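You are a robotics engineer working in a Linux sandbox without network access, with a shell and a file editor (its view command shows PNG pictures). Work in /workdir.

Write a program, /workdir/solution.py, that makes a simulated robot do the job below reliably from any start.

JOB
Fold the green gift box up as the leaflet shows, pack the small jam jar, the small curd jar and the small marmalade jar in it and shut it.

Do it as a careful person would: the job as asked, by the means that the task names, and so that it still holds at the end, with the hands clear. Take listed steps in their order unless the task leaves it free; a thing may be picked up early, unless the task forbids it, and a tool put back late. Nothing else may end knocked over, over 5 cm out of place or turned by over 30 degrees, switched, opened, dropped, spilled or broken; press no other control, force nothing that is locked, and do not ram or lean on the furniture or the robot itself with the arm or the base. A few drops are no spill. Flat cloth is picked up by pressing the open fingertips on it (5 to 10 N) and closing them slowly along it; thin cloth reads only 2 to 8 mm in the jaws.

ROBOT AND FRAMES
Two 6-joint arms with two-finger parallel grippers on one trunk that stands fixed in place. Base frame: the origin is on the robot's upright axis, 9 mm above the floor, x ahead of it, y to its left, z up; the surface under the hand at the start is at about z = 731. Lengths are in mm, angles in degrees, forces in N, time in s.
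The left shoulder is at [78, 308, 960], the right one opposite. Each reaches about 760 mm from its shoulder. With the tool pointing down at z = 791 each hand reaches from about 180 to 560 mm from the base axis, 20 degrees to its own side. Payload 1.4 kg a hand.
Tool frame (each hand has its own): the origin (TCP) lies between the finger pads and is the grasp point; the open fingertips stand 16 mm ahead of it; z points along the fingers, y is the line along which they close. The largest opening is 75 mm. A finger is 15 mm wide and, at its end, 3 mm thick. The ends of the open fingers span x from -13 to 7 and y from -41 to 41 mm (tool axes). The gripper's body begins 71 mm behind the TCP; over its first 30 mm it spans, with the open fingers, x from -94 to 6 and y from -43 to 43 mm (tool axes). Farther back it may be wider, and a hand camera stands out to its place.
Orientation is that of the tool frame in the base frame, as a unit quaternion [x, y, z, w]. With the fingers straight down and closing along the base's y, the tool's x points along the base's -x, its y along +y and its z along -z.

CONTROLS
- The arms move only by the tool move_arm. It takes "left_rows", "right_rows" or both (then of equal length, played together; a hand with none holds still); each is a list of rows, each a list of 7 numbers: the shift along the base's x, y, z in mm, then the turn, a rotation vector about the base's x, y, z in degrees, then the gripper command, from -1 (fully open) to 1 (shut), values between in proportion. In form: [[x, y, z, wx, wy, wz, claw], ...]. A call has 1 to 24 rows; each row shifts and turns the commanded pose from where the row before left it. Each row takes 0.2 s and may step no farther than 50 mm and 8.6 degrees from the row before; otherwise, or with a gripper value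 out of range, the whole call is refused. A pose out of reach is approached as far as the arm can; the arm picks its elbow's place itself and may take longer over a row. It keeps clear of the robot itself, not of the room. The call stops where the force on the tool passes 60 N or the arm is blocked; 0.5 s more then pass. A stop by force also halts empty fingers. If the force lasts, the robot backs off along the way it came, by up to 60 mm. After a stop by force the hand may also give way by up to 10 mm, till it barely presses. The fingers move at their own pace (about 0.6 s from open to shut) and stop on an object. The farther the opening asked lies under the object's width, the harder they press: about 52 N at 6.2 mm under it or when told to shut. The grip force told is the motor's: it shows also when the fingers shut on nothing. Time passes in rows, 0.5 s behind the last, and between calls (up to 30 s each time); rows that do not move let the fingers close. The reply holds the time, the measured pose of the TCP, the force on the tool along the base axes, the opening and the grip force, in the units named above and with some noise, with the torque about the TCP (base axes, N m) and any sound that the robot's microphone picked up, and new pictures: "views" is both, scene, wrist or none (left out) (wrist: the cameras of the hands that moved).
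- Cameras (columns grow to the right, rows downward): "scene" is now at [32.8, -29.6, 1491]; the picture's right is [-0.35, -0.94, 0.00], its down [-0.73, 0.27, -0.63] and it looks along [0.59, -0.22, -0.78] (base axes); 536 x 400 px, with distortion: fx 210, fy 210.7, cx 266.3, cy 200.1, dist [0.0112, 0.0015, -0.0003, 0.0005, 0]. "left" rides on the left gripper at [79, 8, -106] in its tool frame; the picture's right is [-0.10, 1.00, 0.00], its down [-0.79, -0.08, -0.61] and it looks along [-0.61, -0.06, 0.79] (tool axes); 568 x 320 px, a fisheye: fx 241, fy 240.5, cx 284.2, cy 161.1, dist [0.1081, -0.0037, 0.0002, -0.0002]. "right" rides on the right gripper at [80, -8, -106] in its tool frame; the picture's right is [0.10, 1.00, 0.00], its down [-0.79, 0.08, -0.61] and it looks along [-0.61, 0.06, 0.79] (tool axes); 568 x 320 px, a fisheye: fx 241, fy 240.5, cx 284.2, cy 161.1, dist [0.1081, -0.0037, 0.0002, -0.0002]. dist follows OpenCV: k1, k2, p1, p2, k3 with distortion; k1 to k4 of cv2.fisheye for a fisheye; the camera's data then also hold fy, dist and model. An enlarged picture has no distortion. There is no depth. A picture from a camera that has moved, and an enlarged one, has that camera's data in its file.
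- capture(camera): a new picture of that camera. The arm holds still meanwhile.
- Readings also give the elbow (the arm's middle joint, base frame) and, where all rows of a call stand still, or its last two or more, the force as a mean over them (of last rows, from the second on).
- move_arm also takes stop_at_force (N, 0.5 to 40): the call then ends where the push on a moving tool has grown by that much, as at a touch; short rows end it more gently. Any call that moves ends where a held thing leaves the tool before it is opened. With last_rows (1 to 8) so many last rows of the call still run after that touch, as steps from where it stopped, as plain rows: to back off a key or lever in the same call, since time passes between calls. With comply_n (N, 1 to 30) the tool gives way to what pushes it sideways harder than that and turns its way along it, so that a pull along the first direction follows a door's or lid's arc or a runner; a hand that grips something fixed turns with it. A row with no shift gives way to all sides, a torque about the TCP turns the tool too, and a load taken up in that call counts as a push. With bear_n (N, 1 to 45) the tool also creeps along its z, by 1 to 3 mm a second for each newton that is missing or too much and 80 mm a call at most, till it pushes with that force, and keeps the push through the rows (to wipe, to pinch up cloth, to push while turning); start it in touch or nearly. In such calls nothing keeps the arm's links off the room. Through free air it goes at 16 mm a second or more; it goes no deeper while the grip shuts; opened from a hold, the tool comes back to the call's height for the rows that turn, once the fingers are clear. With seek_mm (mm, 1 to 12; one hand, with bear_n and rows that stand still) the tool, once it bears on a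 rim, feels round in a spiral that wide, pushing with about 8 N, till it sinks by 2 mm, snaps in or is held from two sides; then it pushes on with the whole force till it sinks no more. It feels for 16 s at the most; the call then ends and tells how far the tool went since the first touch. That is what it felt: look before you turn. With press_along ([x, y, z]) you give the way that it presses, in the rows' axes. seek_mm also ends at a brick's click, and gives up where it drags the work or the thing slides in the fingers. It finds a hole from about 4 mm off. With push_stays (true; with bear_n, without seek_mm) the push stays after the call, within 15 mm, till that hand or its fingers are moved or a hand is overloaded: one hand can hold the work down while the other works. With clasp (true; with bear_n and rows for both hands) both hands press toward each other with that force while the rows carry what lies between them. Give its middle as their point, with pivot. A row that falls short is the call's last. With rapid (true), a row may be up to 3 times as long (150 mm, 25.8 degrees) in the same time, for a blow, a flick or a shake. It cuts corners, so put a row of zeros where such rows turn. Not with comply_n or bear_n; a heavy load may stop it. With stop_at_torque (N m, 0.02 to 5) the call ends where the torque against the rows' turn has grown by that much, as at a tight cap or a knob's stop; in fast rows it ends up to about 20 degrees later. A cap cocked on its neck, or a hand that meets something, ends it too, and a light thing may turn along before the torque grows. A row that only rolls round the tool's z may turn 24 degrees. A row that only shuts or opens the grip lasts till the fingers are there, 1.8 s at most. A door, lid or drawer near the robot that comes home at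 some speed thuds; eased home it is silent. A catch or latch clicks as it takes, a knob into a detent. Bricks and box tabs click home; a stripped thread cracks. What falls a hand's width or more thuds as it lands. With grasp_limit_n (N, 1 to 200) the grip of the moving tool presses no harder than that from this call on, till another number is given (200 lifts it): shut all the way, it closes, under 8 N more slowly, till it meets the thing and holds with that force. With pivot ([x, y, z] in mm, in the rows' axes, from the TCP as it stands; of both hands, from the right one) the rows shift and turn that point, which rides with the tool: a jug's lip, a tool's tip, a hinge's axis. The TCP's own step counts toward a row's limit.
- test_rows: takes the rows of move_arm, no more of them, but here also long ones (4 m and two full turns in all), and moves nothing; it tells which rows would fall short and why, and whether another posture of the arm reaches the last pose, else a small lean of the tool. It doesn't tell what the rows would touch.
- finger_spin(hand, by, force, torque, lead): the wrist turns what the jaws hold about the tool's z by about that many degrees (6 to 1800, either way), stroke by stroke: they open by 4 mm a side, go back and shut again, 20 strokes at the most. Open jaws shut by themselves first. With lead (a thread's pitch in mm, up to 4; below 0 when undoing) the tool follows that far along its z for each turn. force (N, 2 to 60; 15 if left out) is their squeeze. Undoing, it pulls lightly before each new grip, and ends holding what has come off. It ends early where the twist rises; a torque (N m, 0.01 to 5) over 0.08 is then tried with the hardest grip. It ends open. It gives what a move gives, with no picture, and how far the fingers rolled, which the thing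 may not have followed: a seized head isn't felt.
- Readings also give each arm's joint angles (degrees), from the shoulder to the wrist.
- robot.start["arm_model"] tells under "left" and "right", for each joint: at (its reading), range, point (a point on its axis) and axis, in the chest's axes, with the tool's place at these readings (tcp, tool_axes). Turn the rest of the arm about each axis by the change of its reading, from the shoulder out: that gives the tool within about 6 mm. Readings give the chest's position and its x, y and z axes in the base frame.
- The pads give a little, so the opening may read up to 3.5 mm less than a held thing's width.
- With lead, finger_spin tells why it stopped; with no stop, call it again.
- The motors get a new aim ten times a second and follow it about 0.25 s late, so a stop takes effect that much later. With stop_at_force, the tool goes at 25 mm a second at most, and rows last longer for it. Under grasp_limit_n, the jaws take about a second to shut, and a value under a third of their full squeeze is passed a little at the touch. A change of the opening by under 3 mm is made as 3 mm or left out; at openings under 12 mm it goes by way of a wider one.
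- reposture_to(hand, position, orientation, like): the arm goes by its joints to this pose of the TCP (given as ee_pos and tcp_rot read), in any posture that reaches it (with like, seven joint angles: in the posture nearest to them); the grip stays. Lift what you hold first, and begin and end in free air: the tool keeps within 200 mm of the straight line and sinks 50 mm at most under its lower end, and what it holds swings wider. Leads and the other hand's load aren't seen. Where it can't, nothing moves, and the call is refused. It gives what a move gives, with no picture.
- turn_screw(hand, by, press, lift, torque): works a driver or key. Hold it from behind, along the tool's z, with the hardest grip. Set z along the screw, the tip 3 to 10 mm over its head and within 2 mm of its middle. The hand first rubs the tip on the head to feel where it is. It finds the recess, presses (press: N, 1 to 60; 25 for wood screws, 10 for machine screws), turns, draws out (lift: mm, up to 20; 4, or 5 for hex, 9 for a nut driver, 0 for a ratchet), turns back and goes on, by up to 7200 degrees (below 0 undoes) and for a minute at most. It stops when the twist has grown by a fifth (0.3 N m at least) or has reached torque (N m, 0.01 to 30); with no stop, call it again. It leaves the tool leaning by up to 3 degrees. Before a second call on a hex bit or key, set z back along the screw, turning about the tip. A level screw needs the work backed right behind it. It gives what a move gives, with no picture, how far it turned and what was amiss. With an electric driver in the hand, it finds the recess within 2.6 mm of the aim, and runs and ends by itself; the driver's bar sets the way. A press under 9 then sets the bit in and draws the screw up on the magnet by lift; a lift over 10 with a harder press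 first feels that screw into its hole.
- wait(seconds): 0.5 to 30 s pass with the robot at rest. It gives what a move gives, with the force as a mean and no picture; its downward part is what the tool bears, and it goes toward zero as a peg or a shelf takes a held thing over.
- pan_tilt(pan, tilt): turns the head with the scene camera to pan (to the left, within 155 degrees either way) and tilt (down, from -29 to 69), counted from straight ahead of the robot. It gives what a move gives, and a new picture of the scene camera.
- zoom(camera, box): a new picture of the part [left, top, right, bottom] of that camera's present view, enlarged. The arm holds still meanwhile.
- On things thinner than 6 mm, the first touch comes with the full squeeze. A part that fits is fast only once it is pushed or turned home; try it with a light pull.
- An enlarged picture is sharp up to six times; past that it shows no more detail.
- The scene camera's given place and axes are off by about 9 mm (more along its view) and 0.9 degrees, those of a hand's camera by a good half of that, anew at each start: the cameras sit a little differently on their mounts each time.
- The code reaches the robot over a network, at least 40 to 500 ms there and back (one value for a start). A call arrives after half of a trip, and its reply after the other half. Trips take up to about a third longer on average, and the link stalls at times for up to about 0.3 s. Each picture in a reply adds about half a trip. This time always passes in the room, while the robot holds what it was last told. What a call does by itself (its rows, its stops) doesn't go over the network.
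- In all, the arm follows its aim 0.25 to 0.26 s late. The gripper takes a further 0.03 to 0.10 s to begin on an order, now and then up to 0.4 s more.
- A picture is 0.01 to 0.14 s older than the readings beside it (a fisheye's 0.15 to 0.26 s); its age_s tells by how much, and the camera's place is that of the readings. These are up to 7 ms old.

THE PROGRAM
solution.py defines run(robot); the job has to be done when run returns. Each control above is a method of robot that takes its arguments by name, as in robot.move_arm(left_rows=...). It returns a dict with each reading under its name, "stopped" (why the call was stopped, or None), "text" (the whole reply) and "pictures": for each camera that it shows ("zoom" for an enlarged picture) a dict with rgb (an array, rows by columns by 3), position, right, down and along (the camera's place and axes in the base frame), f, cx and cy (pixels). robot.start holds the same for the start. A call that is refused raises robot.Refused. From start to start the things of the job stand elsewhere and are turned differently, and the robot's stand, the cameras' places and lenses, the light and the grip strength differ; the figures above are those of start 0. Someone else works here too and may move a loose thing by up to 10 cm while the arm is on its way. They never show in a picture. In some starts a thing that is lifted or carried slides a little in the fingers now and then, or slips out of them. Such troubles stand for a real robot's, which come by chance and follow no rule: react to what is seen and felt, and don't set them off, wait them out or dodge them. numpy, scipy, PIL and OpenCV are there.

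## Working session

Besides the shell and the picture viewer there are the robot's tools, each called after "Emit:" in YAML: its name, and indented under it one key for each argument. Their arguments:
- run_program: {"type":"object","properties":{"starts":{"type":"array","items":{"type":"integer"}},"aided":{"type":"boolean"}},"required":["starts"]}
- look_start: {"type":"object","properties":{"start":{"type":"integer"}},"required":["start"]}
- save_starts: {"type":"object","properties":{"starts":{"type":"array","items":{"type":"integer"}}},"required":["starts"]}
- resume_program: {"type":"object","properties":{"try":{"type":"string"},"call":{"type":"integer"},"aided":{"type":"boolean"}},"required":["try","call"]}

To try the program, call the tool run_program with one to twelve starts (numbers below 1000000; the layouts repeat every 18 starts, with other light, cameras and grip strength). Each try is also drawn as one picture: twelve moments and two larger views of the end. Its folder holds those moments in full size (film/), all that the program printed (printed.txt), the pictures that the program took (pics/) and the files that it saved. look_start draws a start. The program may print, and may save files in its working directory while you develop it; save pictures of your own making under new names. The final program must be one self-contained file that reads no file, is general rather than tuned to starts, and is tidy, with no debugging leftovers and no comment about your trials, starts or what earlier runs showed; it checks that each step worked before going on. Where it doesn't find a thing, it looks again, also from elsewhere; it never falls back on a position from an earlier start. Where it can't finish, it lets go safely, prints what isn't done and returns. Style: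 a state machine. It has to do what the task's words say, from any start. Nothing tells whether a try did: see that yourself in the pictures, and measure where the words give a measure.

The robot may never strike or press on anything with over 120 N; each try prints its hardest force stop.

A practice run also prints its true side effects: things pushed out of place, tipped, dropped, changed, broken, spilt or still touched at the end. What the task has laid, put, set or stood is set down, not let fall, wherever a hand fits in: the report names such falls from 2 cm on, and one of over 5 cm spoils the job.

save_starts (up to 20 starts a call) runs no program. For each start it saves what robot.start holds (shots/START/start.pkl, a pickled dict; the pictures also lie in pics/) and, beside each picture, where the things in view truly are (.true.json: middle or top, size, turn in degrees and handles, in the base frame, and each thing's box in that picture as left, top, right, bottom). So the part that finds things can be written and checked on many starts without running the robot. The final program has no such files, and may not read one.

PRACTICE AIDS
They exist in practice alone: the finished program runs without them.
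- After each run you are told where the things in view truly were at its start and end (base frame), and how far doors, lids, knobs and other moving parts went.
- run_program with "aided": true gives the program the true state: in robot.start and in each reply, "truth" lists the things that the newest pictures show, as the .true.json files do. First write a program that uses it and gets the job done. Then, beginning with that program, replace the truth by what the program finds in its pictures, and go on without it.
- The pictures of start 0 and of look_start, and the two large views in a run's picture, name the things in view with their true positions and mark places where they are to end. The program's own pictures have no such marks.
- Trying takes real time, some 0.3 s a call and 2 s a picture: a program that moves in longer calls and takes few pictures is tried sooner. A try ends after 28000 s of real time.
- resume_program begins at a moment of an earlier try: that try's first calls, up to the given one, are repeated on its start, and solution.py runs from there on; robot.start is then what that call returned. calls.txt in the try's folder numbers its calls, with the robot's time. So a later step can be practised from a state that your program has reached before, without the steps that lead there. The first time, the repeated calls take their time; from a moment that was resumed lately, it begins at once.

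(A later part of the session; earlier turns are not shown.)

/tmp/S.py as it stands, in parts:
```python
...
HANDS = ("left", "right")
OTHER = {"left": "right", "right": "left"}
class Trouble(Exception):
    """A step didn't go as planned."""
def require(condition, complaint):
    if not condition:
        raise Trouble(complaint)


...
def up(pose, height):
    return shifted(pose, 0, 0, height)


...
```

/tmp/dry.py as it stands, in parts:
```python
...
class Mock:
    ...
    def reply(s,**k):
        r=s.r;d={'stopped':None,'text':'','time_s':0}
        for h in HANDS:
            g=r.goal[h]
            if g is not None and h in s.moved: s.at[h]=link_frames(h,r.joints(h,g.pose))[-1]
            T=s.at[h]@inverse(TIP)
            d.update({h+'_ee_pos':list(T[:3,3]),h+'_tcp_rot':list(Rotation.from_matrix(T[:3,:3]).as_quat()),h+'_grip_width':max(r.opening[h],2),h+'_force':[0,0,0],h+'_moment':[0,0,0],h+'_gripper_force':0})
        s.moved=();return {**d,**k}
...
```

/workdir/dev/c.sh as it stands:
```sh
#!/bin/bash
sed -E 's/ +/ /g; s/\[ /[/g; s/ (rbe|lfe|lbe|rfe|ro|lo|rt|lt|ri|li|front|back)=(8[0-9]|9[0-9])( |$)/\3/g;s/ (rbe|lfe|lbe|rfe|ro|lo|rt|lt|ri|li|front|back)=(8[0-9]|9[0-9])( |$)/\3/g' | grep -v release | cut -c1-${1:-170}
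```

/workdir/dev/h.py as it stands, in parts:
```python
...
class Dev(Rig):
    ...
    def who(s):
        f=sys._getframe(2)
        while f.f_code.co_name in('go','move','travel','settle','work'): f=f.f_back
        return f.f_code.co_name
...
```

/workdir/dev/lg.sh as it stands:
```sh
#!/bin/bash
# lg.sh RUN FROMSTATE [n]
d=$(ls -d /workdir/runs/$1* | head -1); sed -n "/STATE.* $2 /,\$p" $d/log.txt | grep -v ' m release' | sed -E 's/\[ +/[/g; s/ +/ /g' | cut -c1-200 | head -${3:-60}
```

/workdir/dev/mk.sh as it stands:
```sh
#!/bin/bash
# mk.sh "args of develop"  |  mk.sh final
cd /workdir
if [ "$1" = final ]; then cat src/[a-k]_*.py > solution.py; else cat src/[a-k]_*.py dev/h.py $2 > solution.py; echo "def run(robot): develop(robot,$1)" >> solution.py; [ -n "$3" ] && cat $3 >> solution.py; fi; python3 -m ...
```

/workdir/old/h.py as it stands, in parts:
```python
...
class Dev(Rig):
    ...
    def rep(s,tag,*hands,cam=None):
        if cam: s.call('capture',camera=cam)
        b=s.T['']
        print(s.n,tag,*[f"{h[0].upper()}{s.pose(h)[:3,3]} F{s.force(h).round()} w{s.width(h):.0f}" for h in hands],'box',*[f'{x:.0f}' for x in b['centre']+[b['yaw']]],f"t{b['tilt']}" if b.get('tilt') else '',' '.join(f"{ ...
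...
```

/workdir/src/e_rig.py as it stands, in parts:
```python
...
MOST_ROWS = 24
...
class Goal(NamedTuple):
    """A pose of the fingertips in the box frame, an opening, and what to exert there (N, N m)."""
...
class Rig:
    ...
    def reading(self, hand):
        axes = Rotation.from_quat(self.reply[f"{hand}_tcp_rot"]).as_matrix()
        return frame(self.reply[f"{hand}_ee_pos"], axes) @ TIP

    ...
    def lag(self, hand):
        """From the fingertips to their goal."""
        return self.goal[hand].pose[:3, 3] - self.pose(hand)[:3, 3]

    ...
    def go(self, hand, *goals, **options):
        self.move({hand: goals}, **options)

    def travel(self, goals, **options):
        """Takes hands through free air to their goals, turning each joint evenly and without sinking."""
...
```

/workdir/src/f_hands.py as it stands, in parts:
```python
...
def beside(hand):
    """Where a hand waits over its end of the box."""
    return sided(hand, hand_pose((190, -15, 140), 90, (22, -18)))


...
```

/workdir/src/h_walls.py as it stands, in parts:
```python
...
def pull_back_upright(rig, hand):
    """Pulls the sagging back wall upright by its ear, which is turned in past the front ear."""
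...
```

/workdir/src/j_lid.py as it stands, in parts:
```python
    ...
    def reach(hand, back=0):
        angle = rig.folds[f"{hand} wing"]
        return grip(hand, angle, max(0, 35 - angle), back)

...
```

```bash
cd /workdir && python3 - <<'E'
import sys; sys.path.insert(0,'dev'); from ed import F
F('h_').rep('''    other = OTHER[hand]
    if rig.folds[f"{hand} outer"] < 78:
        rig.travel({other: up(beside(other), 15)})
        if rig.folds["back"] < 82:
            pull_back_upright(rig, other)
''','''    if rig.folds[f"{hand} outer"] < 78:
        rig.travel({side: up(beside(side), 15) for side in HANDS})
        if rig.folds["back"] < 82:
            pull_back_upright(rig, hand)
''')
E
dev/mk.sh "resume=('146_start99',259),until='PACK',most=1"; dev/lg.sh 146_start76 LID 120 | dev/c.sh 150
```

```text
STATE 527 LID box 411 -5 -89 rw=54 lw=53 rfe=89 li=85
 528 m lower_lid L[-191 -15 140] lag[1 0 0] F[0 0 0] w0.0 R[190 -14 140] lag[0 -1 0] F[0 0 0] w35.8
 529 m press L[-88 -4 79] lag[0 0 1] F[0 0 -1] w0.0
 530 look press l #114 300/314 err[-7.8 1.4] 1.0
 531 m press L[-89 -4 65] lag[1 0 1] F[1 0 -3] w0.0
 532 m press L[-93 -8 59] lag[5 4 7] F[0 0 -25] w0.0
 533 m clamp_wing R[164 64 126] lag[0 -1 -1] F[0 0 0] w44.8
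 534 look clamp_wing r #115 144/162 err[-8.9 0.8] -0.2 lid=-19/-20 rw=54/54
 535 m clamp_wing R[55 48 123] lag[-4 -7 4] F[-2 -2 -1] w25.0
 536 m unclamp_wing R[189 -16 139] lag[1 1 1] F[1 0 0] w46.1
 537 look unclamp_wing r #116 230/260 err[-8.7 1.5] -0.7 lid=-17/-19 rw=85/76
 538 m lift_off L[-95 -14 79] lag[0 0 0] F[-1 0 1] w0.0
 539 m lift_off L[-95 -13 119] lag[0 0 0] F[-1 0 1] w0.0
 540 m lead_wings_in L[-191 -15 139] lag[1 0 1] F[0 -1 1] w0.0
 541 m pinch_front R[45 -52 84] lag[0 0 1] F[0 0 -1] w37.1
 542 look pinch_front r #118 142/191 err[-7.7 2.7] -0.3 front=90/90 rw=85/76
 543 m pinch_front R[45 -53 39] lag[0 2 1] F[-1 0 -1] w37.1
 544 m pinch_front R[45 -54 39] lag[0 2 1] F[-1 0 -2] w2.5
 545 m hold_front R[48 -56 36] lag[-3 5 3] F[1 0 -13] w2.5
 546 m clamp_wing L[-165 64 126] lag[0 -1 -2] F[0 0 0] w46.1
 547 look clamp_wing l #119 131/141 err[-6.5 2.1] -0.2 lid=-18 lw=53/53 rw=85/76
 548 m clamp_wing L[-52 44 123] lag[1 -3 4] F[1 -1 -1] w24.8
 549 m let_go R[48 -57 37] lag[0 1 0] F[1 0 0] w29.5
 550 m let_go R[70 -55 127] lag[2 0 -2] F[1 0 1] w29.5
 552 m clamp_wing R[163 44 129] lag[1 -1 -1] F[1 0 0] w44.5
 553 look clamp_wing r #120 141/164 err[-1. 4.8] -1.1 lid=-6/-10 rw=77/76
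 554 m clamp_wing R[52 41 124] lag[0 0 3] F[-1 0 -1] w25.0
 555 look lead_wings_in r #121 134/154 err[-5.9 2.8] 0.0 lid=-10/-14
 556 m lead_wings_in L[-52 -8 86] lag[0 2 6] F[1 0 -2] w24.8 R[53 -8 86] lag[-1 3 5] F[-1 0 -2] w25.0
 557 m unclamp_wing L[-191 -13 142] lag[1 -2 -2] F[0 0 0] w46.1
 558 look unclamp_wing l #122 156/178 err[-7.6 0. ] 0.1 lid=40/38 lw=88/88
 559 m press L[-88 -5 79] lag[0 1 1] F[1 0 -1] w0.0
 560 look press l #123 179/216 err[-7.5 0.3] 0.1
 561 m press L[-90 -7 65] lag[2 3 1] F[2 0 -3] w0.0
 562 m press L[-93 -10 60] lag[5 6 6] F[1 0 -26] w0.0
 563 m lower_lid R[87 -21 57] lag[-10 -4 9] F[0 -2 0] w70.4
 564 m lower_lid R[190 -15 140] lag[0 0 0] F[0 0 0] w70.4
 565 LOST lower_lid #124 [(18, 230), (25, 265)] box 328 15 -127 lw=85 lbe=90 lid=8 flap=68 rw=84
!! Trying to lower the lid with its wings inside: the box doesn't look as it should.
STATE 573 RECOVER box 328 18 -126 lw=86 flap=68 lid=3 lbe=90 rw=84
 574 m search_box L[-412 -186 240] lag[-1 -1 0] F[0 0 0] w14.0 R[454 -34 240] lag[0 0 0] F[0 0 0] w75.1
 576 look search_box s #126 349/367 err[-6.6 3.9] -0.1 lid=6 lw=85/86 rw=83/84
STATE 576 TURN box 328 18 -126 rw=84 lw=86 ro=90 flap=68
 577 m drag_box L[-295 -304 240] lag[0 0 0] F[0 0 0] w14.0
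 578 m drag_box R[29 19 239] lag[1 1 1] F[0 0 1] w75.1
 579 m pinch_front R[32 -53 83] lag[-2 2 1] F[0 0 -1] w35.6
 580 look pinch_front r #132 176/202 err[-6.7 1.2] -0.8 front=90/90
 581 m pinch_front R[31 -53 40] lag[-1 1 0] F[-1 0 -2] w35.6
 582 m pinch_front R[33 -51 38] lag[-3 0 1] F[-1 0 -2] w2.5
 583 m drag_box R[24 51 38] lag[-3 4 2] F[0 0 0] w2.5
 584 m drag_box R[23 54 38] lag[-3 2 2] F[0 1 1] w2.5
 585 m let_go R[31 -55 39] lag[1 -1 -1] F[0 0 0] w29.5
 586 m let_go R[50 -57 129] lag[1 0 0] F[0 0 1] w29.5
 587 look turn_box r #134 190/207 err[-5.1 1.5] -1.2 front=90/89 back=89/90 lid=5/3
STATE 587 LID box 422 1 -89 rw=84 flap=69 lid=3 back=90 lw=85
 588 m lower_lid L[-190 -15 139] lag[0 0 1] F[1 0 -1] w14.0 R[189 -15 139] lag[1 0 1] F[1 0 1] w29.5
 589 m pinch_front R[45 -53 84] lag[0 1 0] F[-1 0 -2] w35.5
 590 look pinch_front r #135 98/124 err[-7. 2.6] -1.8 front=90/89
 591 m pinch_front R[44 -53 39] lag[1 1 0] F[0 0 -1] w35.5
 592 m pinch_front R[45 -53 38] lag[0 1 1] F[0 0 -1] w2.5
 593 m hold_front R[48 -57 35] lag[-3 5 4] F[1 0 -12] w2.5
 594 m clamp_wing L[-165 41 127] lag[1 -1 -1] F[1 1 0] w46.1
 595 look clamp_wing l #136 127/130 err[-5.4 3. ] -0.7 lid=1/2 lw=86/85
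 596 m clamp_wing L[-50 38 122] lag[-2 3 6] F[1 0 -1] w25.2
 597 m let_go R[48 -57 36] lag[0 1 -1] F[0 0 -1] w29.5
 598 m let_go R[71 -56 124] lag[0 0 -1] F[1 0 1] w29.5
 600 m clamp_wing R[165 45 129] lag[0 -2 -2] F[-1 1 0] w44.5
 601 look clamp_wing r #137 143/152 err[-6.4 3.4] -0.6 lid=1/2 rw=83/84
 602 m clamp_wing R[51 41 125] lag[1 -1 2] F[-1 -1 -2] w22.7
 603 look lead_wings_in r #138 113/130 err[-6.7 2.8] -0.9 lid=2/3
 604 m lead_wings_in L[-52 -7 86] lag[0 2 6] F[1 0 -1] w25.4 R[52 -8 86] lag[0 2 5] F[-2 0 -2] w23.6
 605 m unclamp_wing L[-190 -11 142] lag[0 -4 -2] F[0 0 1] w46.3
 606 look unclamp_wing l #139 119/169 err[-7.7 0.1] -0.5 lid=49/50 lw=85/88
 607 m press L[-89 -4 79] lag[1 0 1] F[1 0 -2] w0.0
 608 look press l #141 188/236 err[-7.5 -0.3] -0.4
 609 m press L[-92 -6 65] lag[4 2 1] F[2 1 -4] w0.0
 610 m press L[-95 -12 57] lag[7 8 9] F[1 0 -26] w0.0
 611 m lower_lid R[79 -27 61] lag[-3 2 5] F[1 0 -3] w70.0
 612 m lower_lid R[190 -15 139] lag[0 0 1] F[0 0 0] w69.8
 613 look lower_lid r #142 190/218 err[-7.5 2.5] 0.2 lid=39/41 flap=70/68 rw=88/88
 614 m lift_off L[-91 -10 79] lag[-1 -1 -1] F[-1 0 1] w0.0
 615 m lift_off L[-91 -11 119] lag[-1 0 -1] F[-1 0 1] w0.0
STATE 615 SQUARE box 414 4 -88 lw=88 flap=68 lid=40 rw=88 ro=90
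STATE 615 TUCK box 414 4 -88 lw=88 flap=68 lid=40 rw=88 ro=90
 616 m tuck_flap L[-191 -13 139] lag[1 -2 1] F[0 0 1] w0.0 R[191 -16 139] lag[-1 1 1] F[0 0 1] w69.8
 617 m press L[-89 -6 79] lag[1 2 1] F[1 0 -1] w0.0
 618 look press l #143 201/230 err[-6.6 0. ] -0.3
 619 m press L[-90 -6 65] lag[2 2 1] F[2 0 -4] w0.0
 620 m press L[-94 -11 57] lag[6 7 9] F[0 0 -26] w0.0
 621 m tuck_flap R[28 -19 149] lag[0 -1 1] F[0 0 0] w69.8
 622 look tuck_flap r #144 106/128 err[-6.3 1.3] 0.2 lid=40/40 flap=69/68
 623 m tuck_flap R[28 -20 124] lag[0 0 1] F[0 0 -1] w69.8 L[-94 -12 58] lag[6 8 8] F[0 0 -25] w0.0
 624 m tuck_flap R[29 -18 114] lag[-1 2 3] F[0 1 -1] w69.8 L[-94 -12 59] lag[6 8 7] F[1 0 -25] w0.0
 625 m tuck_flap R[29 -13 106] lag[-1 2 2] F[0 2 -1] w61.4 L[-94 -13 59] lag[6 9 7] F[0 -1 -25] w0.0
 626 m tuck_flap R[31 -12 96] lag[-3 7 7] F[0 3 -1] w49.3 L[-94 -13 59] lag[6 9 7] F[0 -2 -25] w0.0
 627 look glance r #145 108/125 err[-3.5 -3.5] -0.7 lid=53/56 flap=114/112
 628 m tuck_flap R[32 -20 75] lag[-4 6 8] F[0 2 0] w49.1 L[-94 -13 59] lag[6 9 7] F[0 -2 -25] w0.0
 629 m tuck_flap R[30 -31 77] lag[-2 -2 3] F[0 -2 -2] w56.9 L[-94 -10 59] lag[6 6 7] F[1 1 -26] w0.0
 630 m tuck_flap R[30 -37 63] lag[-2 -4 2] F[0 -1 -5] w68.0 L[-94 -11 59] lag[6 7 7] F[1 0 -26] w0.0
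 631 m tuck_flap R[32 -39 58] lag[-4 -2 6] F[0 -1 -8] w68.0 L[-93 -11 59] lag[5 7 7] F[1 0 -26] w0.0
 632 m tuck_flap R[32 -37 61] lag[0 -2 -2] F[-1 1 -3] w74.9
 633 m lift_off R[33 -36 82] lag[-1 -1 -1] F[0 0 1] w75.1
 634 m lift_off R[32 -37 140] lag[0 0 0] F[1 0 2] w75.1
 635 m lift_off L[-92 -11 81] lag[-1 0 -1] F[-1 0 1] w0.0
 636 m lift_off L[-92 -11 140] lag[-1 0 -1] F[-1 0 1] w0.0
 637 m look_at_lid L[-190 -15 139] lag[0 0 1] F[0 0 1] w0.0 R[189 -15 140] lag[1 0 0] F[0 0 1] w75.1
 638 m look_at_lid R[150 -27 40] lag[0 2 0] F[0 0 0] w75.1
 639 look look_at_lid r #146 188/200 err[-7.3 1.4] -0.7 lid=82 flap=104/97
 640 m look_at_lid R[190 -14 141] lag[0 -1 -1] F[1 -1 1] w75.1
STATE 640 SHUT box 417 2 -87 lw=89 rw=89 li=85 lid=82 flap=97
 641 m press_lid R[1 -38 140] lag[-1 0 0] F[0 0 -1] w0.0
 642 m press_lid R[4 -43 61] lag[-4 5 4] F[-1 0 -2] w0.0
 643 m press_lid R[6 -44 58] lag[-6 6 7] F[0 0 -13] w0.0
 644 m lift_off R[6 -44 78] lag[0 -1 -1] F[0 0 1] w0.0
 645 m lift_off R[8 -45 132] lag[-2 0 0] F[1 0 1] w0.0
 646 m look_at_lid L[-191 -14 140] lag[1 -1 0] F[0 0 0] w0.0 R[190 -16 140] lag[0 1 0] F[0 0 0] w0.0
 647 m look_at_lid R[149 -26 40] lag[1 1 0] F[0 0 0] w75.1
 648 look look_at_lid r #152 184/196 err[-7. 2.] -0.5 lid=84 flap=103/94
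 649 m look_at_lid R[191 -15 141] lag[-1 0 -1] F[1 0 0] w75.1
!! Trying to press the lid home: the lid panel stands at 84 degrees.
```

Emit:
resume_program:
  try: "146_start99"
  call: 259
  aided: true

```text
start 99: the program ran to its end; ended at 683 s after 71 calls; force stops 0; side effects: none; picture: runs/147_start99/film.png
truly, at the start (base frame, mm): green gift box middle [476.0, -100.0, 748.0], turned -149.0 degrees; small jam jar middle [593.0, 214.0, 766.0], turned -138.0 degrees; green gift box inside top [478.0, -104.0, 749.0], turned -149.0 degrees; small curd jar middle [416.0, 123.0, 766.0], turned -156.0 degrees; small marmalade jar middle [462.0, -362.0, 766.0], turned 13.0 degrees; green gift box right inner wall middle [310.0, -200.0, 748.0], turned to -0.0 degrees (shut 90.0, open 0.0); green gift box right wall top middle [339.0, -183.0, 748.0], turned to -0.0 degrees (shut 90.0, open 0.0); green gift box right outer wall middle [369.0, -165.0, 748.0], turned to -0.0 degrees (shut 90.0, open 0.0); green gift box right front ear middle [337.0, -88.0, 748.0], turned to -0.0 degrees (shut 90.0, open 0.0); green gift box right back ear middle [421.0, -228.0, 748.0], turned to 0.0 degrees (shut 90.0, open 0.0); green gift box front wall middle [433.0, -29.0, 748.0], turned to 0.0 degrees (shut 90.0, open 0.0); green gift box right lid wing middle [471.0, -295.0, 748.0], turned to 0.0 degrees (shut 90.0, open 0.0); green gift box back wall middle [519.0, -171.0, 748.0], turned to -0.0 degrees (shut 90.0, open 0.0); green gift box lid middle [561.0, -241.0, 748.0], turned to -0.0 degrees (shut 90.0, open 0.0); green gift box left front ear middle [530.0, 28.0, 748.0], turned to -0.0 degrees (shut 90.0, open 0.0); green gift box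 left outer wall middle [583.0, -36.0, 748.0], turned to -0.0 degrees (shut 90.0, open 0.0)
truly, at the end (base frame, mm): green gift box middle [401.0, 3.0, 748.0], turned -89.0 degrees; small jam jar middle [637.0, 309.0, 766.0], turned -128.0 degrees; green gift box inside top [405.0, 3.0, 749.0], turned -89.0 degrees; small curd jar middle [539.0, 385.0, 766.0], turned -120.0 degrees; small marmalade jar middle [342.0, -417.0, 766.0], turned 4.0 degrees; green gift box right wall top middle [401.0, -87.0, 811.0], turned to 94.1 degrees (shut 90.0, open 0.0); green gift box right lid wing middle [484.0, -102.0, 851.0], turned to 0.3 degrees (shut 90.0, open 0.0); green gift box right inner wall middle [401.0, -84.0, 780.0], turned to 85.2 degrees (shut 90.0, open 0.0); green gift box right outer wall middle [401.0, -91.0, 780.0], turned to 89.6 degrees (shut 90.0, open 0.0); green gift box right front ear middle [372.0, -88.0, 778.0], turned to 89.4 degrees (shut 90.0, open 0.0); green gift box right back ear middle [431.0, -87.0, 778.0], turned to 89.4 degrees (shut 90.0, open 0.0); green gift box lid middle [483.0, 4.0, 851.0], turned to -35.9 degrees (shut 90.0, open 0.0); green gift box left wall top middle [400.0, 93.0, 811.0], turned to 93.6 degrees (shut 90.0, open 0.0); green gift box left lid wing middle [483.0, 109.0, 850.0], turned to -1.1 degrees (shut 90.0, open 0.0); green gift box front wall middle [349.0, 2.0, 779.0], turned to 89.1 degrees (shut 90.0, open 0.0); green gift box back wall middle [453.0, 3.0, 780.0], turned to 88.9 degrees (shut 90.0, open 0.0)
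truly, parts that move: green gift box right inner wall turns from 90 (shut) to 0 (open) degrees: -0 at the start, -0 to 110.8 on the way, 85.2 at the end; green gift box right wall top turns from 90 (shut) to 0 (open) degrees: -0 at the start, -0 to 94.1 on the way, 94.1 at the end; green gift box right outer wall turns from 90 (shut) to 0 (open) degrees: -0 at the start, -0.3 to 90.4 on the way, 89.6 at the end; green gift box right front ear turns from 90 (shut) to 0 (open) degrees: -0 at the start, -75.2 to 172 on the way, 89.4 at the end; green gift box right back ear turns from 90 (shut) to 0 (open) degrees: 0 at the start, -63 to 172 on the way, 89.4 at the end; green gift box front wall turns from 90 (shut) to 0 (open) degrees: 0 at the start, -0.1 to 160.8 on the way, 89.1 at the end; green gift box right lid wing turns from 90 (shut) to 0 (open) degrees: 0 at the start, 0 to 0.4 on the way, 0.3 at the end; green gift box back wall turns from 90 (shut) to 0 (open) degrees: -0 at the start, -0.1 to 157.7 on the way, 88.9 at the end
```

```bash
cd /workdir && cat dev/split.py dev/split2.py; dev/lg.sh 146_start95 LID 45 | dev/c.sh 150 | tail -22; dev/lg.sh 146_start101 LID 45 | dev/c.sh 150 | tail -22
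```

```text
SPLIT={}
def _go(s,hand,*goals,**a):
    who=sys._getframe(1).f_code.co_name
    if who not in SPLIT: return s.move({hand:goals},**a)
    for g in goals:
        s.move({hand:[g]},**a);r=s.call('capture',camera=SPLIT[who]);log('      >',s.n,s.state())
        if SPLIT.get('save'): cv2.imwrite(f'/workdir/view/s{s.n}.png',s.close_up(carry(s.box,np.concatenate(box_outlines(s.folds)))).rgb.clip(0,255).astype(np.uint8)[...,::-1])
Dev.go=_go

# goal-by-goal truth for two-handed moves: SPLIT2={func: camera}
SPLIT2={}
_move=Dev.move
def move(s,paths,**a):
    who=s.who()
    if who not in SPLIT2 or len(paths)<2: return _move(s,paths,**a)
    for gs in zip(*paths.values()):
        _move(s,{h:[g] for h,g in zip(paths,gs)},**a);s.call('capture',camera=SPLIT2[who]);log('      >',s.n,s.state())
Dev.move=move
 535 m let_go R[65 -50 123] lag[-1 -1 0] F[1 0 2] w30.4
 537 m clamp_wing R[164 45 130] lag[0 -2 -2] F[-1 1 0] w45.5
 538 look clamp_wing r #127 128/140 err[0.2 -0.7] -0.9 lid=-5/-6 rw=74/74
 539 m clamp_wing R[53 42 124] lag[-1 -2 3] F[-2 0 -2] w24.8
 540 look lead_wings_in r #128 114/132 err[-1.8 1.5] -0.6 lid=-8/-10 rw=148/138
 541 m lead_wings_in L[-53 -6 86] lag[1 1 6] F[2 0 -2] w24.8 R[53 -8 88] lag[-1 2 4] F[-2 0 -2] w24.8
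 542 m unclamp_wing L[-190 -12 141] lag[0 -3 -1] F[0 0 1] w46.2
 543 look unclamp_wing l #129 148/185 err[-2. -3.8] -0.4 lid=40/40 lw=88/90 rw=148/136
 544 m press L[-88 -5 79] lag[0 1 1] F[1 0 -1] w0.0
 545 look press l #130 117/162 err[-1.4 -3. ] -0.2 rw=148/136
 546 m press L[-88 -7 66] lag[0 3 0] F[1 1 -3] w0.0
 547 m press L[-94 -7 61] lag[6 3 5] F[1 0 -27] w0.0
 548 m lower_lid R[87 -23 57] lag[-11 -2 9] F[-1 -1 -1] w69.6
 549 m lower_lid R[191 -15 140] lag[-1 0 0] F[0 1 -1] w69.6
 550 LOST lower_lid #132 [(18, 224), (18, 231)] box 360 8 -129 lw=90 lid=10 flap=66 rw=79
!! Trying to lower the lid with its wings inside: the box doesn't look as it should.
STATE 558 RECOVER box 360 13 -127 lw=90 flap=66 lid=6 back=90 rw=79
 559 m search_box L[-418 -224 240] lag[0 1 0] F[0 0 0] w14.0 R[449 -67 241] lag[-1 -2 -1] F[0 0 0] w74.5
 561 look search_box s #134 311/335 err[-1. -2.1] -1.0 lid=7 lw=90/90 rw=78/79
STATE 561 TURN box 360 13 -127 rw=79 lw=90
 562 m drag_box L[-271 -350 240] lag[-1 0 0] F[0 0 0] w14.0
 563 m drag_box R[31 19 239] lag[-1 1 1] F[0 0 1] w74.5
 698 m let_go R[75 -54 125] lag[-2 -2 -1] F[0 0 1] w30.4
 700 m clamp_wing R[164 46 130] lag[0 -2 -2] F[-1 1 0] w45.5
 701 look clamp_wing r #157 114/139 err[-6.5 2.4] -1.0 lid=-2/-1 rw=85/54
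 702 m clamp_wing R[54 40 119] lag[-2 0 8] F[-2 0 0] w24.5
 703 look lead_wings_in r #158 91/120 err[-12.2 -3.3] 0.0 lid=0/-2 rw=148/54
 703 m lead_wings_in L[-58 46 121] lag[6 -5 6] F[1 0 -1] w24.8 R[54 70 119] lag[-2 -30 8] F[-2 0 0] w24.5
!! Trying to lower the lid with its wings inside: the right hand can't reach its place.
STATE 711 RECOVER box 390 13 -127 lw=88 flap=56 rw=54 rt=94
 712 m search_box L[-324 -323 240] lag[3 -1 0] F[0 0 0] w74.9 R[462 76 241] lag[1 -1 -1] F[0 0 -1] w74.2
 714 look search_box s #160 396/417 err[-7.8 -2.2] 0.1 lid=-1 lw=89 rw=53/54
STATE 714 TURN box 390 13 -127 rw=54 lt=94
 715 m drag_box L[-265 -365 240] lag[1 1 0] F[0 0 0] w74.9
 716 m drag_box R[33 21 238] lag[-3 -1 2] F[1 0 1] w74.2
 717 m pinch_front R[33 -51 81] lag[-3 0 3] F[0 0 0] w36.4
 718 look pinch_front r #166 109/128 err[-8.1 -2.2] -0.2 front=90/90
 719 m pinch_front R[33 -50 39] lag[-3 -2 0] F[-1 0 -2] w36.4
 720 m pinch_front R[32 -49 39] lag[-2 -2 1] F[0 0 -1] w2.4
 721 m drag_box R[51 19 38] lag[-3 2 1] F[0 0 -1] w2.4
 722 m let_go R[32 -56 39] lag[-1 0 0] F[0 0 -1] w30.4
 723 m let_go R[53 -56 130] lag[-3 -1 0] F[0 0 1] w30.4
 724 look turn_box r #168 150/169 err[-8.1 -2.8] -1.3 front=90/89 back=91/90 lid=3/4
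STATE 724 LID box 445 -11 -89 rw=54 flap=58 lid=4 back=90 lw=88
```

```bash
cd /workdir && (cat dev/split.py; echo "SPLIT.update(lower_lid='scene',save=1)") > dev/x1.py && dev/mk.sh "resume=('146_start95',$(grep -m1 'STATE.* LID' runs/146_start95/log.txt | awk '{print $2}')),until='SQUARE',most=1" dev/x1.py; tail -1 solution.py; dev/lg.sh 146_start101 LID 24 | dev/c.sh 150
```

```text
def run(robot): develop(robot,resume=('146_start95',512),until='SQUARE',most=1)
STATE 675 LID box 432 -18 -92 rw=54 lw=52 rfe=89 flap=56
 676 m lower_lid L[-191 -16 140] lag[1 1 0] F[0 0 0] w0.0 R[191 -14 141] lag[-1 -1 -1] F[0 0 0] w36.0
 677 m press L[-89 -3 79] lag[1 -1 1] F[1 0 -1] w0.0
 678 look press l #150 263/273 err[-10. -2.8] -0.9
 679 m press L[-92 -5 63] lag[4 1 3] F[1 0 -2] w0.0
 680 m press L[-133 -55 -1] lag[45 51 67] F[-1 -1 -7] w0.0
 681 m clamp_wing R[167 47 129] lag[-3 -1 -1] F[-2 1 0] w45.1
 682 look clamp_wing r #152 135/156 err[-9.7 -0. ] 0.1 lid=-2/-2 rw=52/54
 683 m clamp_wing R[56 40 117] lag[-4 1 10] F[-3 0 -1] w25.2
 684 m unclamp_wing R[191 -15 141] lag[-1 0 -1] F[0 1 -1] w45.8
 685 look unclamp_wing r #153 112/170 err[-13.6 -2.2] 0.2 lid=-2/-1 rw=85/54
 686 m lift_off L[-105 -47 18] lag[1 1 1] F[-1 0 1] w0.0
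 687 m lift_off L[-105 -46 58] lag[0 -1 0] F[-1 0 1] w0.0
 688 m lead_wings_in L[-191 -17 136] lag[1 2 4] F[0 0 2] w0.0
 689 m pinch_front R[46 -54 84] lag[-1 1 0] F[-1 0 -2] w36.8
 690 look pinch_front r #155 106/137 err[-10.3 -1. ] -0.1 front=90/90 rw=85/54
 691 m pinch_front R[46 -52 40] lag[-1 1 -1] F[-1 0 -3] w36.8
 692 m pinch_front R[47 -53 39] lag[-2 1 1] F[-1 0 -2] w2.4
 693 m hold_front R[50 -56 36] lag[-5 5 3] F[0 0 -14] w2.4
 694 m clamp_wing L[-167 49 130] lag[3 -2 -2] F[1 1 -1] w45.8
 695 look clamp_wing l #156 126/140 err[-8. -1.6] -1.0 lid=-3/-2 lw=53/54 rw=85/54
 696 m clamp_wing L[-54 41 124] lag[2 -1 3] F[2 0 -1] w24.8
 697 m let_go R[52 -56 37] lag[-2 0 -1] F[0 0 -1] w30.4
 698 m let_go R[75 -54 125] lag[-2 -2 -1] F[0 0 1] w30.4
```

Emit:
resume_program:
  try: "146_start95"
  call: 512
  aided: true

```text
start 95: the program ran to its end; ended at 1133 s after 26 calls; force stops 0; side effects: none; picture: runs/148_start95/film.png
truly, at the start (base frame, mm): green gift box middle [425.0, 128.0, 737.0], turned 39.0 degrees; small jam jar middle [357.0, 434.0, 755.0], turned 6.0 degrees; green gift box inside top [422.0, 131.0, 738.0], turned 39.0 degrees; small curd jar middle [539.0, 411.0, 755.0], turned 66.0 degrees; small marmalade jar middle [448.0, -106.0, 755.0], turned -112.0 degrees; green gift box left inner wall middle [274.0, 7.0, 737.0], turned to -0.0 degrees (shut 90.0, open 0.0); green gift box left wall top middle [300.0, 28.0, 737.0], turned to -0.0 degrees (shut 90.0, open 0.0); green gift box left outer wall middle [327.0, 50.0, 737.0], turned to -0.0 degrees (shut 90.0, open 0.0); green gift box left front ear middle [388.0, -6.0, 737.0], turned to -0.0 degrees (shut 90.0, open 0.0); green gift box left back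 ear middle [286.0, 121.0, 737.0], turned to 0.0 degrees (shut 90.0, open 0.0); green gift box lid middle [321.0, 256.0, 737.0], turned to -0.0 degrees (shut 90.0, open 0.0); green gift box tuck flap middle [273.0, 317.0, 737.0], turned to -0.0 degrees (shut 90.0, open 0.0); green gift box left lid wing middle [240.0, 190.0, 737.0], turned to 0.0 degrees (shut 90.0, open 0.0); green gift box back wall middle [372.0, 193.0, 737.0], turned to -0.0 degrees (shut 90.0, open 0.0); green gift box right lid wing middle [403.0, 322.0, 737.0], turned to 0.0 degrees (shut 90.0, open 0.0); green gift box front wall middle [477.0, 64.0, 737.0], turned to 0.0 degrees (shut 90.0, open 0.0)
truly, at the end (base frame, mm): green gift box middle [384.0, -61.0, 737.0], turned -97.0 degrees; small jam jar middle [397.0, 0.0, 758.0], turned -115.0 degrees; green gift box inside top [388.0, -62.0, 738.0], turned -97.0 degrees; small curd jar middle [377.0, -53.0, 758.0], turned -43.0 degrees; small marmalade jar middle [385.0, -98.0, 758.0], turned -59.0 degrees; green gift box right wall top middle [373.0, -151.0, 800.0], turned to 94.5 degrees (shut 90.0, open 0.0); green gift box right lid wing middle [420.0, -155.0, 854.0], turned to 73.4 degrees (shut 90.0, open 0.0); green gift box right inner wall middle [374.0, -147.0, 769.0], turned to 84.9 degrees (shut 90.0, open 0.0); green gift box right outer wall middle [373.0, -154.0, 769.0], turned to 89.6 degrees (shut 90.0, open 0.0); green gift box front wall middle [333.0, -55.0, 768.0], turned to 90.1 degrees (shut 90.0, open 0.0); green gift box lid middle [451.0, -69.0, 847.0], turned to -18.9 degrees (shut 90.0, open 0.0); green gift box tuck flap middle [447.0, -68.0, 913.0], turned to 66.5 degrees (shut 90.0, open 0.0); green gift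 box back wall middle [435.0, -67.0, 768.0], turned to 89.9 degrees (shut 90.0, open 0.0); green gift box left lid wing middle [445.0, 28.0, 853.0], turned to 53.6 degrees (shut 90.0, open 0.0); green gift box left wall top middle [394.0, 28.0, 800.0], turned to 94.2 degrees (shut 90.0, open 0.0); green gift box left front ear middle [365.0, 32.0, 767.0], turned to 89.5 degrees (shut 90.0, open 0.0)
truly, parts that move: green gift box left inner wall turns from 90 (shut) to 0 (open) degrees: -0 at the start, -0 to 103.3 on the way, 85.2 at the end; green gift box left wall top turns from 90 (shut) to 0 (open) degrees: -0 at the start, -0 to 98.6 on the way, 94.2 at the end; green gift box left outer wall turns from 90 (shut) to 0 (open) degrees: -0 at the start, -0 to 90.4 on the way, 89.6 at the end; green gift box left front ear turns from 90 (shut) to 0 (open) degrees: -0 at the start, -77.4 to 172 on the way, 89.5 at the end; green gift box left back ear turns from 90 (shut) to 0 (open) degrees: 0 at the start, -38.3 to 157.1 on the way, 89.5 at the end; green gift box lid turns from 90 (shut) to 0 (open) degrees: -0 at the start, -59.2 to 6.5 on the way, -18.9 at the end; green gift box tuck flap turns from 90 (shut) to 0 (open) degrees: -0 at the start, -0 to 128.2 on the way, 66.5 at the end; green gift box left lid wing turns from 90 (shut) to 0 (open) degrees: 0 at the start, -4.8 to 58.7 on the way, 53.6 at the end
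Trying to lower the lid with its wings inside: a move was stopped: out of reach.
```

```bash
cd /workdir && tail -32 runs/148*/log.txt | dev/c.sh 150; ls view/s5*.png view/s6*.png 2>/dev/null | tail -20
```

```text
STATE 512 LID box 429 -9 -91 rw=53 lw=54 lo=90 flap=67 lid=-12
 513 m lower_lid L[-190 -15 140] lag[0 0 0] F[0 0 0] w0.0 R[190 -14 141] lag[0 -1 -1] F[0 0 0] w36.0
 514 m _go L[-89 -5 80] lag[1 1 0] F[1 0 -1] w0.0
 515 look press l #0 173/191 err[-1.8 -3.4] -0.3
 516 m _go L[-89 -4 65] lag[1 0 1] F[1 0 -2] w0.0
 517 m _go L[-93 -5 60] lag[5 1 6] F[1 0 -25] w0.0
 518 m _go R[165 59 130] lag[-1 -2 -2] F[-1 1 0] w44.8
 519 look clamp_wing r #2 123/142 err[-3.3 -1.7] -0.3 lid=-13/-13 rw=53/53
 520 m _go R[56 49 125] lag[-4 -8 3] F[-3 -1 -2] w25.2
 521 m _go R[191 -15 140] lag[-1 0 0] F[0 0 0] w46.5
 522 look unclamp_wing r #3 158/187 err[-3.4 -0. ] -1.0 lid=-10/-12 rw=85/74
 523 m _go L[-95 -12 81] lag[0 0 -1] F[-1 0 0] w0.0
 524 m _go L[-94 -11 120] lag[-1 -1 0] F[-1 0 1] w0.0
 525 m _go L[-191 -14 139] lag[1 -1 1] F[0 0 1] w0.0
 526 m _go R[44 -53 84] lag[1 0 0] F[-1 0 -1] w37.4
 527 look pinch_front r #5 85/123 err[-3.9 0.2] -1.4 front=91/90 rw=85/74
 528 m _go R[45 -51 40] lag[0 0 0] F[-1 0 -2] w37.4
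 529 m _go R[45 -51 40] lag[0 0 0] F[-1 0 -2] w2.4
 530 m _go R[48 -56 36] lag[-3 4 3] F[0 0 -13] w2.4
 ! 531 left hand out of reach, approached as far as the arm can: row 15 (row 15: joint 4 at its end (1 is at the shoulder); short by 4.0 mm and 3.0 de
 531 m _go L[-171 41 129] lag[6 14 -1] F[0 0 0] w38.1
!! Trying to lower the lid with its wings inside: a move was stopped: out of reach.
 532 m _go L[-170 40 127] lag[-1 2 2] F[-1 0 0] w45.8
 533 m _go L[-169 41 131] lag[-1 0 -2] F[-1 0 0] w52.1
 534 m _go L[-208 44 157] lag[0 1 5] F[-1 0 1] w52.1
 534 m _go L[-208 44 157] lag[0 1 75] F[-1 0 1] w52.1
 535 m _go R[49 -58 36] lag[-1 1 0] F[0 0 0] w2.4
 536 m _go R[82 -80 11] lag[-34 23 25] F[-1 0 9] w16.4
 537 m _go R[121 -93 46] lag[-48 37 33] F[-3 1 13] w16.4
 538 m _go R[122 -93 116] lag[-49 37 33] F[-3 1 12] w16.4
END 538 State.RECOVER box 384 -61 -97 rw=73 front=90 lid=-19 flap=66 lw=54 cpu 15
```

```bash
cd /workdir && ls runs/148*/; tail -12 runs/148*/calls.txt | cut -c1-400; grep -h "out of reach" runs/1[2-4]*/log.txt | cut -c1-220 | head -30; cat src/c_arm.py | head -80
```

```text
calls.txt
film
film.png
log.txt
looks.pkl
pics
printed.txt
solution.py
states.pkl
527 1109.6 s capture
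528 1115.6 s move_arm
529 1117.2 s move_arm
530 1119.0 s move_arm
531 1122.9 s move_arm
532 1124.4 s move_arm
533 1125.6 s move_arm
534 1127.1 s move_arm
535 1128.2 s move_arm
536 1129.4 s move_arm
537 1130.8 s move_arm
538 1132.4 s move_arm
  ! 196 left hand out of reach, approached as far as the arm can: row 5 (row 5: the arm would meet the robot's body; short by 7.0 mm and 1.0 degrees) | the left forearm
!! Trying to raise the back wall: a move was stopped: out of reach.
  ! 197 left hand out of reach, approached as far as the arm can: row 1 (row 1: the arm would meet the robot's body; short by 3.0 mm and 0.0 degrees) | the left forearm
  ! 198 left hand out of reach, approached as far as the arm can: row 1 (row 1: the arm would meet the robot's body; short by 3.0 mm and 0.0 degrees) | the left forearm
  ! 199 left hand out of reach, approached as far as the arm can: row 1 (row 1: the arm would meet the robot's body; short by 16.0 mm and 0.0 degrees)
  ! 200 left hand out of reach, approached as far as the arm can: row 1 (row 1: the arm would meet the robot's body; short by 19.0 mm and 0.0 degrees)
  ! 1035 right hand out of reach, approached as far as the arm can: row 1 (row 1: the arm would meet the robot's body; short by 16.0 mm and 0.0 degrees)
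  ! 520 right hand out of reach, approached as far as the arm can: row 21 (row 21: joint 4 at its end (1 is at the shoulder); short by 19.0 mm and 6.0 degrees)
!! Trying to find the box again: a move was stopped: out of reach.
  ! 495 left hand out of reach, approached as far as the arm can: row 1 (row 1: joint 6 at its end (1 is at the shoulder); short by 10.0 mm and 1.0 degrees)
!! Trying to lower the lid with its wings inside: a move was stopped: out of reach.
  ! 591 right hand out of reach, approached as far as the arm can: row 7 (row 7: the arm would meet the robot's body; short by 15.0 mm and 4.0 degrees)
!! Trying to find the box again: a move was stopped: out of reach.
  ! 598 right hand out of reach, approached as far as the arm can: row 1 (row 1: the arm would meet the robot's body; short by 13.0 mm and 0.0 degrees)
  ! 599 right hand out of reach, approached as far as the arm can: row 1 (row 1: the arm would meet the robot's body; short by 18.0 mm and 0.0 degrees)
  ! 612 left hand out of reach, approached as far as the arm can: row 3 (row 3: joint 4 at its end (1 is at the shoulder); short by 4.0 mm and 0.0 degrees)
  ! 620 right hand out of reach, approached as far as the arm can: row 6 (row 6: the arm would meet the robot's body; short by 6.0 mm and 2.0 degrees)
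!! Trying to find the box again: a move was stopped: out of reach.
  ! 627 right hand out of reach, approached as far as the arm can: row 1 (row 1: the arm would meet the robot's body; short by 12.0 mm and 0.0 degrees)
  ! 628 right hand out of reach, approached as far as the arm can: row 1 (row 1: the arm would meet the robot's body; short by 17.0 mm and 0.0 degrees)
  ! 581 right hand out of reach, approached as far as the arm can: row 5 (row 5: the arm would meet the robot's body; short by 7.0 mm and 3.0 degrees)
!! Trying to find the box again: a move was stopped: out of reach.
  ! 611 right hand out of reach, approached as far as the arm can: row 5 (row 5: the arm would meet the robot's body; short by 6.0 mm and 3.0 degrees)
!! Trying to find the box again: a move was stopped: out of reach.
  ! 531 left hand out of reach, approached as far as the arm can: row 15 (row 15: joint 4 at its end (1 is at the shoulder); short by 4.0 mm and 3.0 degrees)
!! Trying to lower the lid with its wings inside: a move was stopped: out of reach.


# ---------------------------------------------------------------- arms
# A hand's pose is the frame of its fingertips: the tool's axes, with the
# origin midway between the ends of the fingers.

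TIP = frame((0.5, 0, 15.5))
FULL_OPENING = 75.0
HAND_CORNERS = [(x, side * y, z) for side in (-1, 1) for x, y, z in (
    (0, 41, 0), (-94, 44, -84), (0, 60, -70), (-138, 28, -130), (-138, 28, -205), (106, 23, -113))]
SHOULDER = {"left": vec(60, 300, 960), "right": vec(60, -300, 960)}
SHOULDER_OUT, UPPER_ARM, FOREARM, FOREARM_BEND, WRIST_LINK = 20.0, 264.0, 252.2, 13.76, 74.0
WRIST_TO_TIP = vec(44.0, 0, 166.0) + TIP[:3, 3]
LOWEST = vec(-140, -88, 2, -88, -88, -118)
HIGHEST = vec(140, 118, 175, 88, 88, 118)
STIFFNESS = np.radians(vec(80, 80, 80, 10, 10, 10))  # N m for each degree that a joint gives
FRICTION = vec(0.15, 0.33, 0.3, 0.25, 0.25, 0.2)  # degrees that a joint trails its aim


def joints_for(hand, pose):
    """Swing, shoulder, elbow, pitch, yaw and roll for a pose; None if it is too far."""
    axes = pose[:3, :3]
    wrist = pose[:3, 3] - axes @ WRIST_TO_TIP - SHOULDER[hand]
    swing = math.degrees(math.atan2(wrist[1], wrist[0]))
    back = turn(-swing * Z)
    wrist, axes = back @ wrist, back @ axes
    pitch = math.degrees(math.atan2(axes[0, 2], axes[2, 2])) % 360
    yaw = math.degrees(math.asin(np.clip(-axes[1, 2], -1, 1)))
    rest = (turn(pitch * Y) @ turn(yaw * X)).T @ axes
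    roll = math.degrees(math.atan2(rest[1, 0], rest[0, 0]))
    out, up = wrist[0] - SHOULDER_OUT - WRIST_LINK * sin(pitch), wrist[2] - WRIST_LINK * cos(pitch)
    straight = (out * out + up * up - UPPER_ARM ** 2 - FOREARM ** 2) / (2 * UPPER_ARM * FOREARM)
    if abs(straight) >= 1:
        return None
    bend = math.degrees(math.acos(straight))
    shoulder = math.degrees(math.atan2(out, up)
                            - math.atan2(FOREARM * sin(bend), UPPER_ARM + FOREARM * cos(bend)))
    elbow = bend + FOREARM_BEND
    return vec(swing, shoulder, elbow, pitch - shoulder - elbow, yaw, roll)


def link_frames(hand, q):
    """Frames at the six joints and, last, at the fingertips."""
    steps = ((SHOULDER[hand], Z), (SHOULDER_OUT * X, Y), (UPPER_ARM * Z, Y),
             (FOREARM * vec(-sin(FOREARM_BEND), 0, cos(FOREARM_BEND)), Y),
             (WRIST_LINK * Z, X), (0 * Z, Z))
    frames = [np.eye(4)]
    for (shift, axis), angle in zip(steps, q):
        frames.append(frames[-1] @ frame(shift, turn(axis * angle)))
    return frames[1:] + [frames[-1] @ frame(WRIST_TO_TIP)]


def tip_levers(hand, q):
    """Torque on each joint for each N, and for each N m, at the fingertips (base axes)."""
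    *links, tip = link_frames(hand, q)
    axes = np.array([link[:3, axis] for link, axis in zip(links, (2, 1, 1, 1, 0, 2))])
    return np.array([np.cross(axes, [tip[:3, 3] - link[:3, 3] for link in links]) / 1000, axes])


def joint_margin(hand, pose):
    """Degrees between the pose and the nearest end of a joint."""
    q = joints_for(hand, pose)
    if q is None:
        return -90.0
    return float(min((q - LOWEST).min(), (HIGHEST - q).min(), q[2] - FOREARM_BEND - 20))


def hand_pose(tip, toe, lean=(0, 0)):
    """Fingers down at tip, their slanted edge toward the heading toe (degrees).

    lean: degrees by which the wrist is then tipped toward x and toward y.
    """
    upright = turn(toe * Z) @ np.diag([-1.0, 1.0, -1.0])
    return frame(tip, turn((-lean[1], lean[0], 0)) @ upright)


def pointing(tip, wrist, camera):
    """Fingers at tip, with the wrist and the camera lying in the given directions from them."""
    z = -unit(wrist)
    x = unit(camera - z * (camera @ z))
```

```bash
cd /workdir && python3 - <<'E'
import sys; sys.path.insert(0,'dev'); from ed import F
F('e_').rep('''        if not reply["stopped"] and "out of reach" not in reply["text"]:
            return steps[MOST_ROWS:]
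        lost_touch = re.search(r"row (\\d+).*left the tool", reply["stopped"] or "")
''','''        if not reply["stopped"]:
            for hand, shortfall in re.findall(r"(left|right) hand out of reach.*?short by ([\\d.]+) mm", reply["text"]):
                if float(shortfall) > 10:
                    self.aim[hand] = self.reading(hand)
                    raise Trouble(f"the {hand} hand can't reach its place")
            return steps[MOST_ROWS:]
        lost_touch = re.search(r"row (\\d+).*left the tool", reply["stopped"])
''')
F('e_').rep('''f"a move was stopped: {reply['stopped'] or 'out of reach'}")''','''f"a move was stopped: {reply['stopped']}")''')
F('f_').rep('''    rig.go(hand, Goal(pose, push=-force * Z), speed=100)
''','''    rig.go(hand, Goal(pose, push=-force * Z), speed=100)
    require(rig.lag(hand)[2] < 25, f"the {hand} hand has slipped off the box")
''')
E
sed -i "s/in('go','move','travel','settle','work')/in('go','_go','move','travel','settle','work')/" dev/h.py
dev/mk.sh "resume=('146_start95',512),until='SQUARE',most=1" dev/x1.py
```

```text
(no output)
```

Emit:
resume_program:
  try: "146_start95"
  call: 512
  aided: true

```text
start 95: the program ran to its end; ended at 1194 s after 43 calls; force stops 0; side effects: none; picture: runs/149_start95/film.png
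truly, at the start (base frame, mm): green gift box middle [425.0, 128.0, 737.0], turned 39.0 degrees; small jam jar middle [357.0, 434.0, 755.0], turned 6.0 degrees; green gift box inside top [422.0, 131.0, 738.0], turned 39.0 degrees; small curd jar middle [539.0, 411.0, 755.0], turned 66.0 degrees; small marmalade jar middle [448.0, -106.0, 755.0], turned -112.0 degrees; green gift box left inner wall middle [274.0, 7.0, 737.0], turned to -0.0 degrees (shut 90.0, open 0.0); green gift box left wall top middle [300.0, 28.0, 737.0], turned to -0.0 degrees (shut 90.0, open 0.0); green gift box left outer wall middle [327.0, 50.0, 737.0], turned to -0.0 degrees (shut 90.0, open 0.0); green gift box left front ear middle [388.0, -6.0, 737.0], turned to -0.0 degrees (shut 90.0, open 0.0); green gift box left back ear middle [286.0, 121.0, 737.0], turned to 0.0 degrees (shut 90.0, open 0.0); green gift box lid middle [321.0, 256.0, 737.0], turned to -0.0 degrees (shut 90.0, open 0.0); green gift box tuck flap middle [273.0, 317.0, 737.0], turned to -0.0 degrees (shut 90.0, open 0.0); green gift box left lid wing middle [240.0, 190.0, 737.0], turned to 0.0 degrees (shut 90.0, open 0.0); green gift box back wall middle [372.0, 193.0, 737.0], turned to -0.0 degrees (shut 90.0, open 0.0); green gift box right lid wing middle [403.0, 322.0, 737.0], turned to 0.0 degrees (shut 90.0, open 0.0); green gift box front wall middle [477.0, 64.0, 737.0], turned to 0.0 degrees (shut 90.0, open 0.0)
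truly, at the end (base frame, mm): green gift box middle [366.0, -23.0, 737.0], turned -91.0 degrees; small jam jar middle [339.0, 28.0, 758.0], turned -108.0 degrees; green gift box inside top [370.0, -23.0, 738.0], turned -91.0 degrees; small curd jar middle [338.0, -32.0, 758.0], turned -39.0 degrees; small marmalade jar middle [338.0, -79.0, 758.0], turned -57.0 degrees; green gift box right lid wing middle [388.0, -111.0, 846.0], turned to 74.6 degrees (shut 90.0, open 0.0); green gift box tuck flap middle [380.0, -23.0, 912.0], turned to 52.5 degrees (shut 90.0, open 0.0); green gift box right wall top middle [365.0, -113.0, 800.0], turned to 94.4 degrees (shut 90.0, open 0.0); green gift box left lid wing middle [390.0, 61.0, 846.0], turned to 84.7 degrees (shut 90.0, open 0.0); green gift box left wall top middle [367.0, 67.0, 800.0], turned to 94.1 degrees (shut 90.0, open 0.0); green gift box lid middle [411.0, -24.0, 849.0], turned to 8.5 degrees (shut 90.0, open 0.0); green gift box left outer wall middle [367.0, 71.0, 769.0], turned to 89.6 degrees (shut 90.0, open 0.0); green gift box left inner wall middle [367.0, 63.0, 769.0], turned to 85.2 degrees (shut 90.0, open 0.0); green gift box right outer wall middle [365.0, -116.0, 769.0], turned to 89.6 degrees (shut 90.0, open 0.0); green gift box right inner wall middle [365.0, -109.0, 769.0], turned to 85.0 degrees (shut 90.0, open 0.0); green gift box front wall middle [315.0, -22.0, 768.0], turned to 90.2 degrees (shut 90.0, open 0.0)
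truly, parts that move: green gift box left inner wall turns from 90 (shut) to 0 (open) degrees: -0 at the start, -0 to 85.2 on the way, 85.2 at the end; green gift box left wall top turns from 90 (shut) to 0 (open) degrees: -0 at the start, -0 to 94.2 on the way, 94.1 at the end; green gift box left outer wall turns from 90 (shut) to 0 (open) degrees: -0 at the start, -0 to 90.3 on the way, 89.6 at the end; green gift box left front ear turns from 90 (shut) to 0 (open) degrees: -0 at the start, -0 to 90 on the way, 89.5 at the end; green gift box left back ear turns from 90 (shut) to 0 (open) degrees: 0 at the start, 0 to 89.5 on the way, 89.5 at the end; green gift box lid turns from 90 (shut) to 0 (open) degrees: -0 at the start, -13.2 to 51.4 on the way, 8.5 at the end; green gift box tuck flap turns from 90 (shut) to 0 (open) degrees: -0 at the start, -0 to 66.6 on the way, 52.5 at the end; green gift box left lid wing turns from 90 (shut) to 0 (open) degrees: 0 at the start, 0 to 142.9 on the way, 84.7 at the end
Trying to lower the lid with its wings inside: the left hand has slipped off the box.
```

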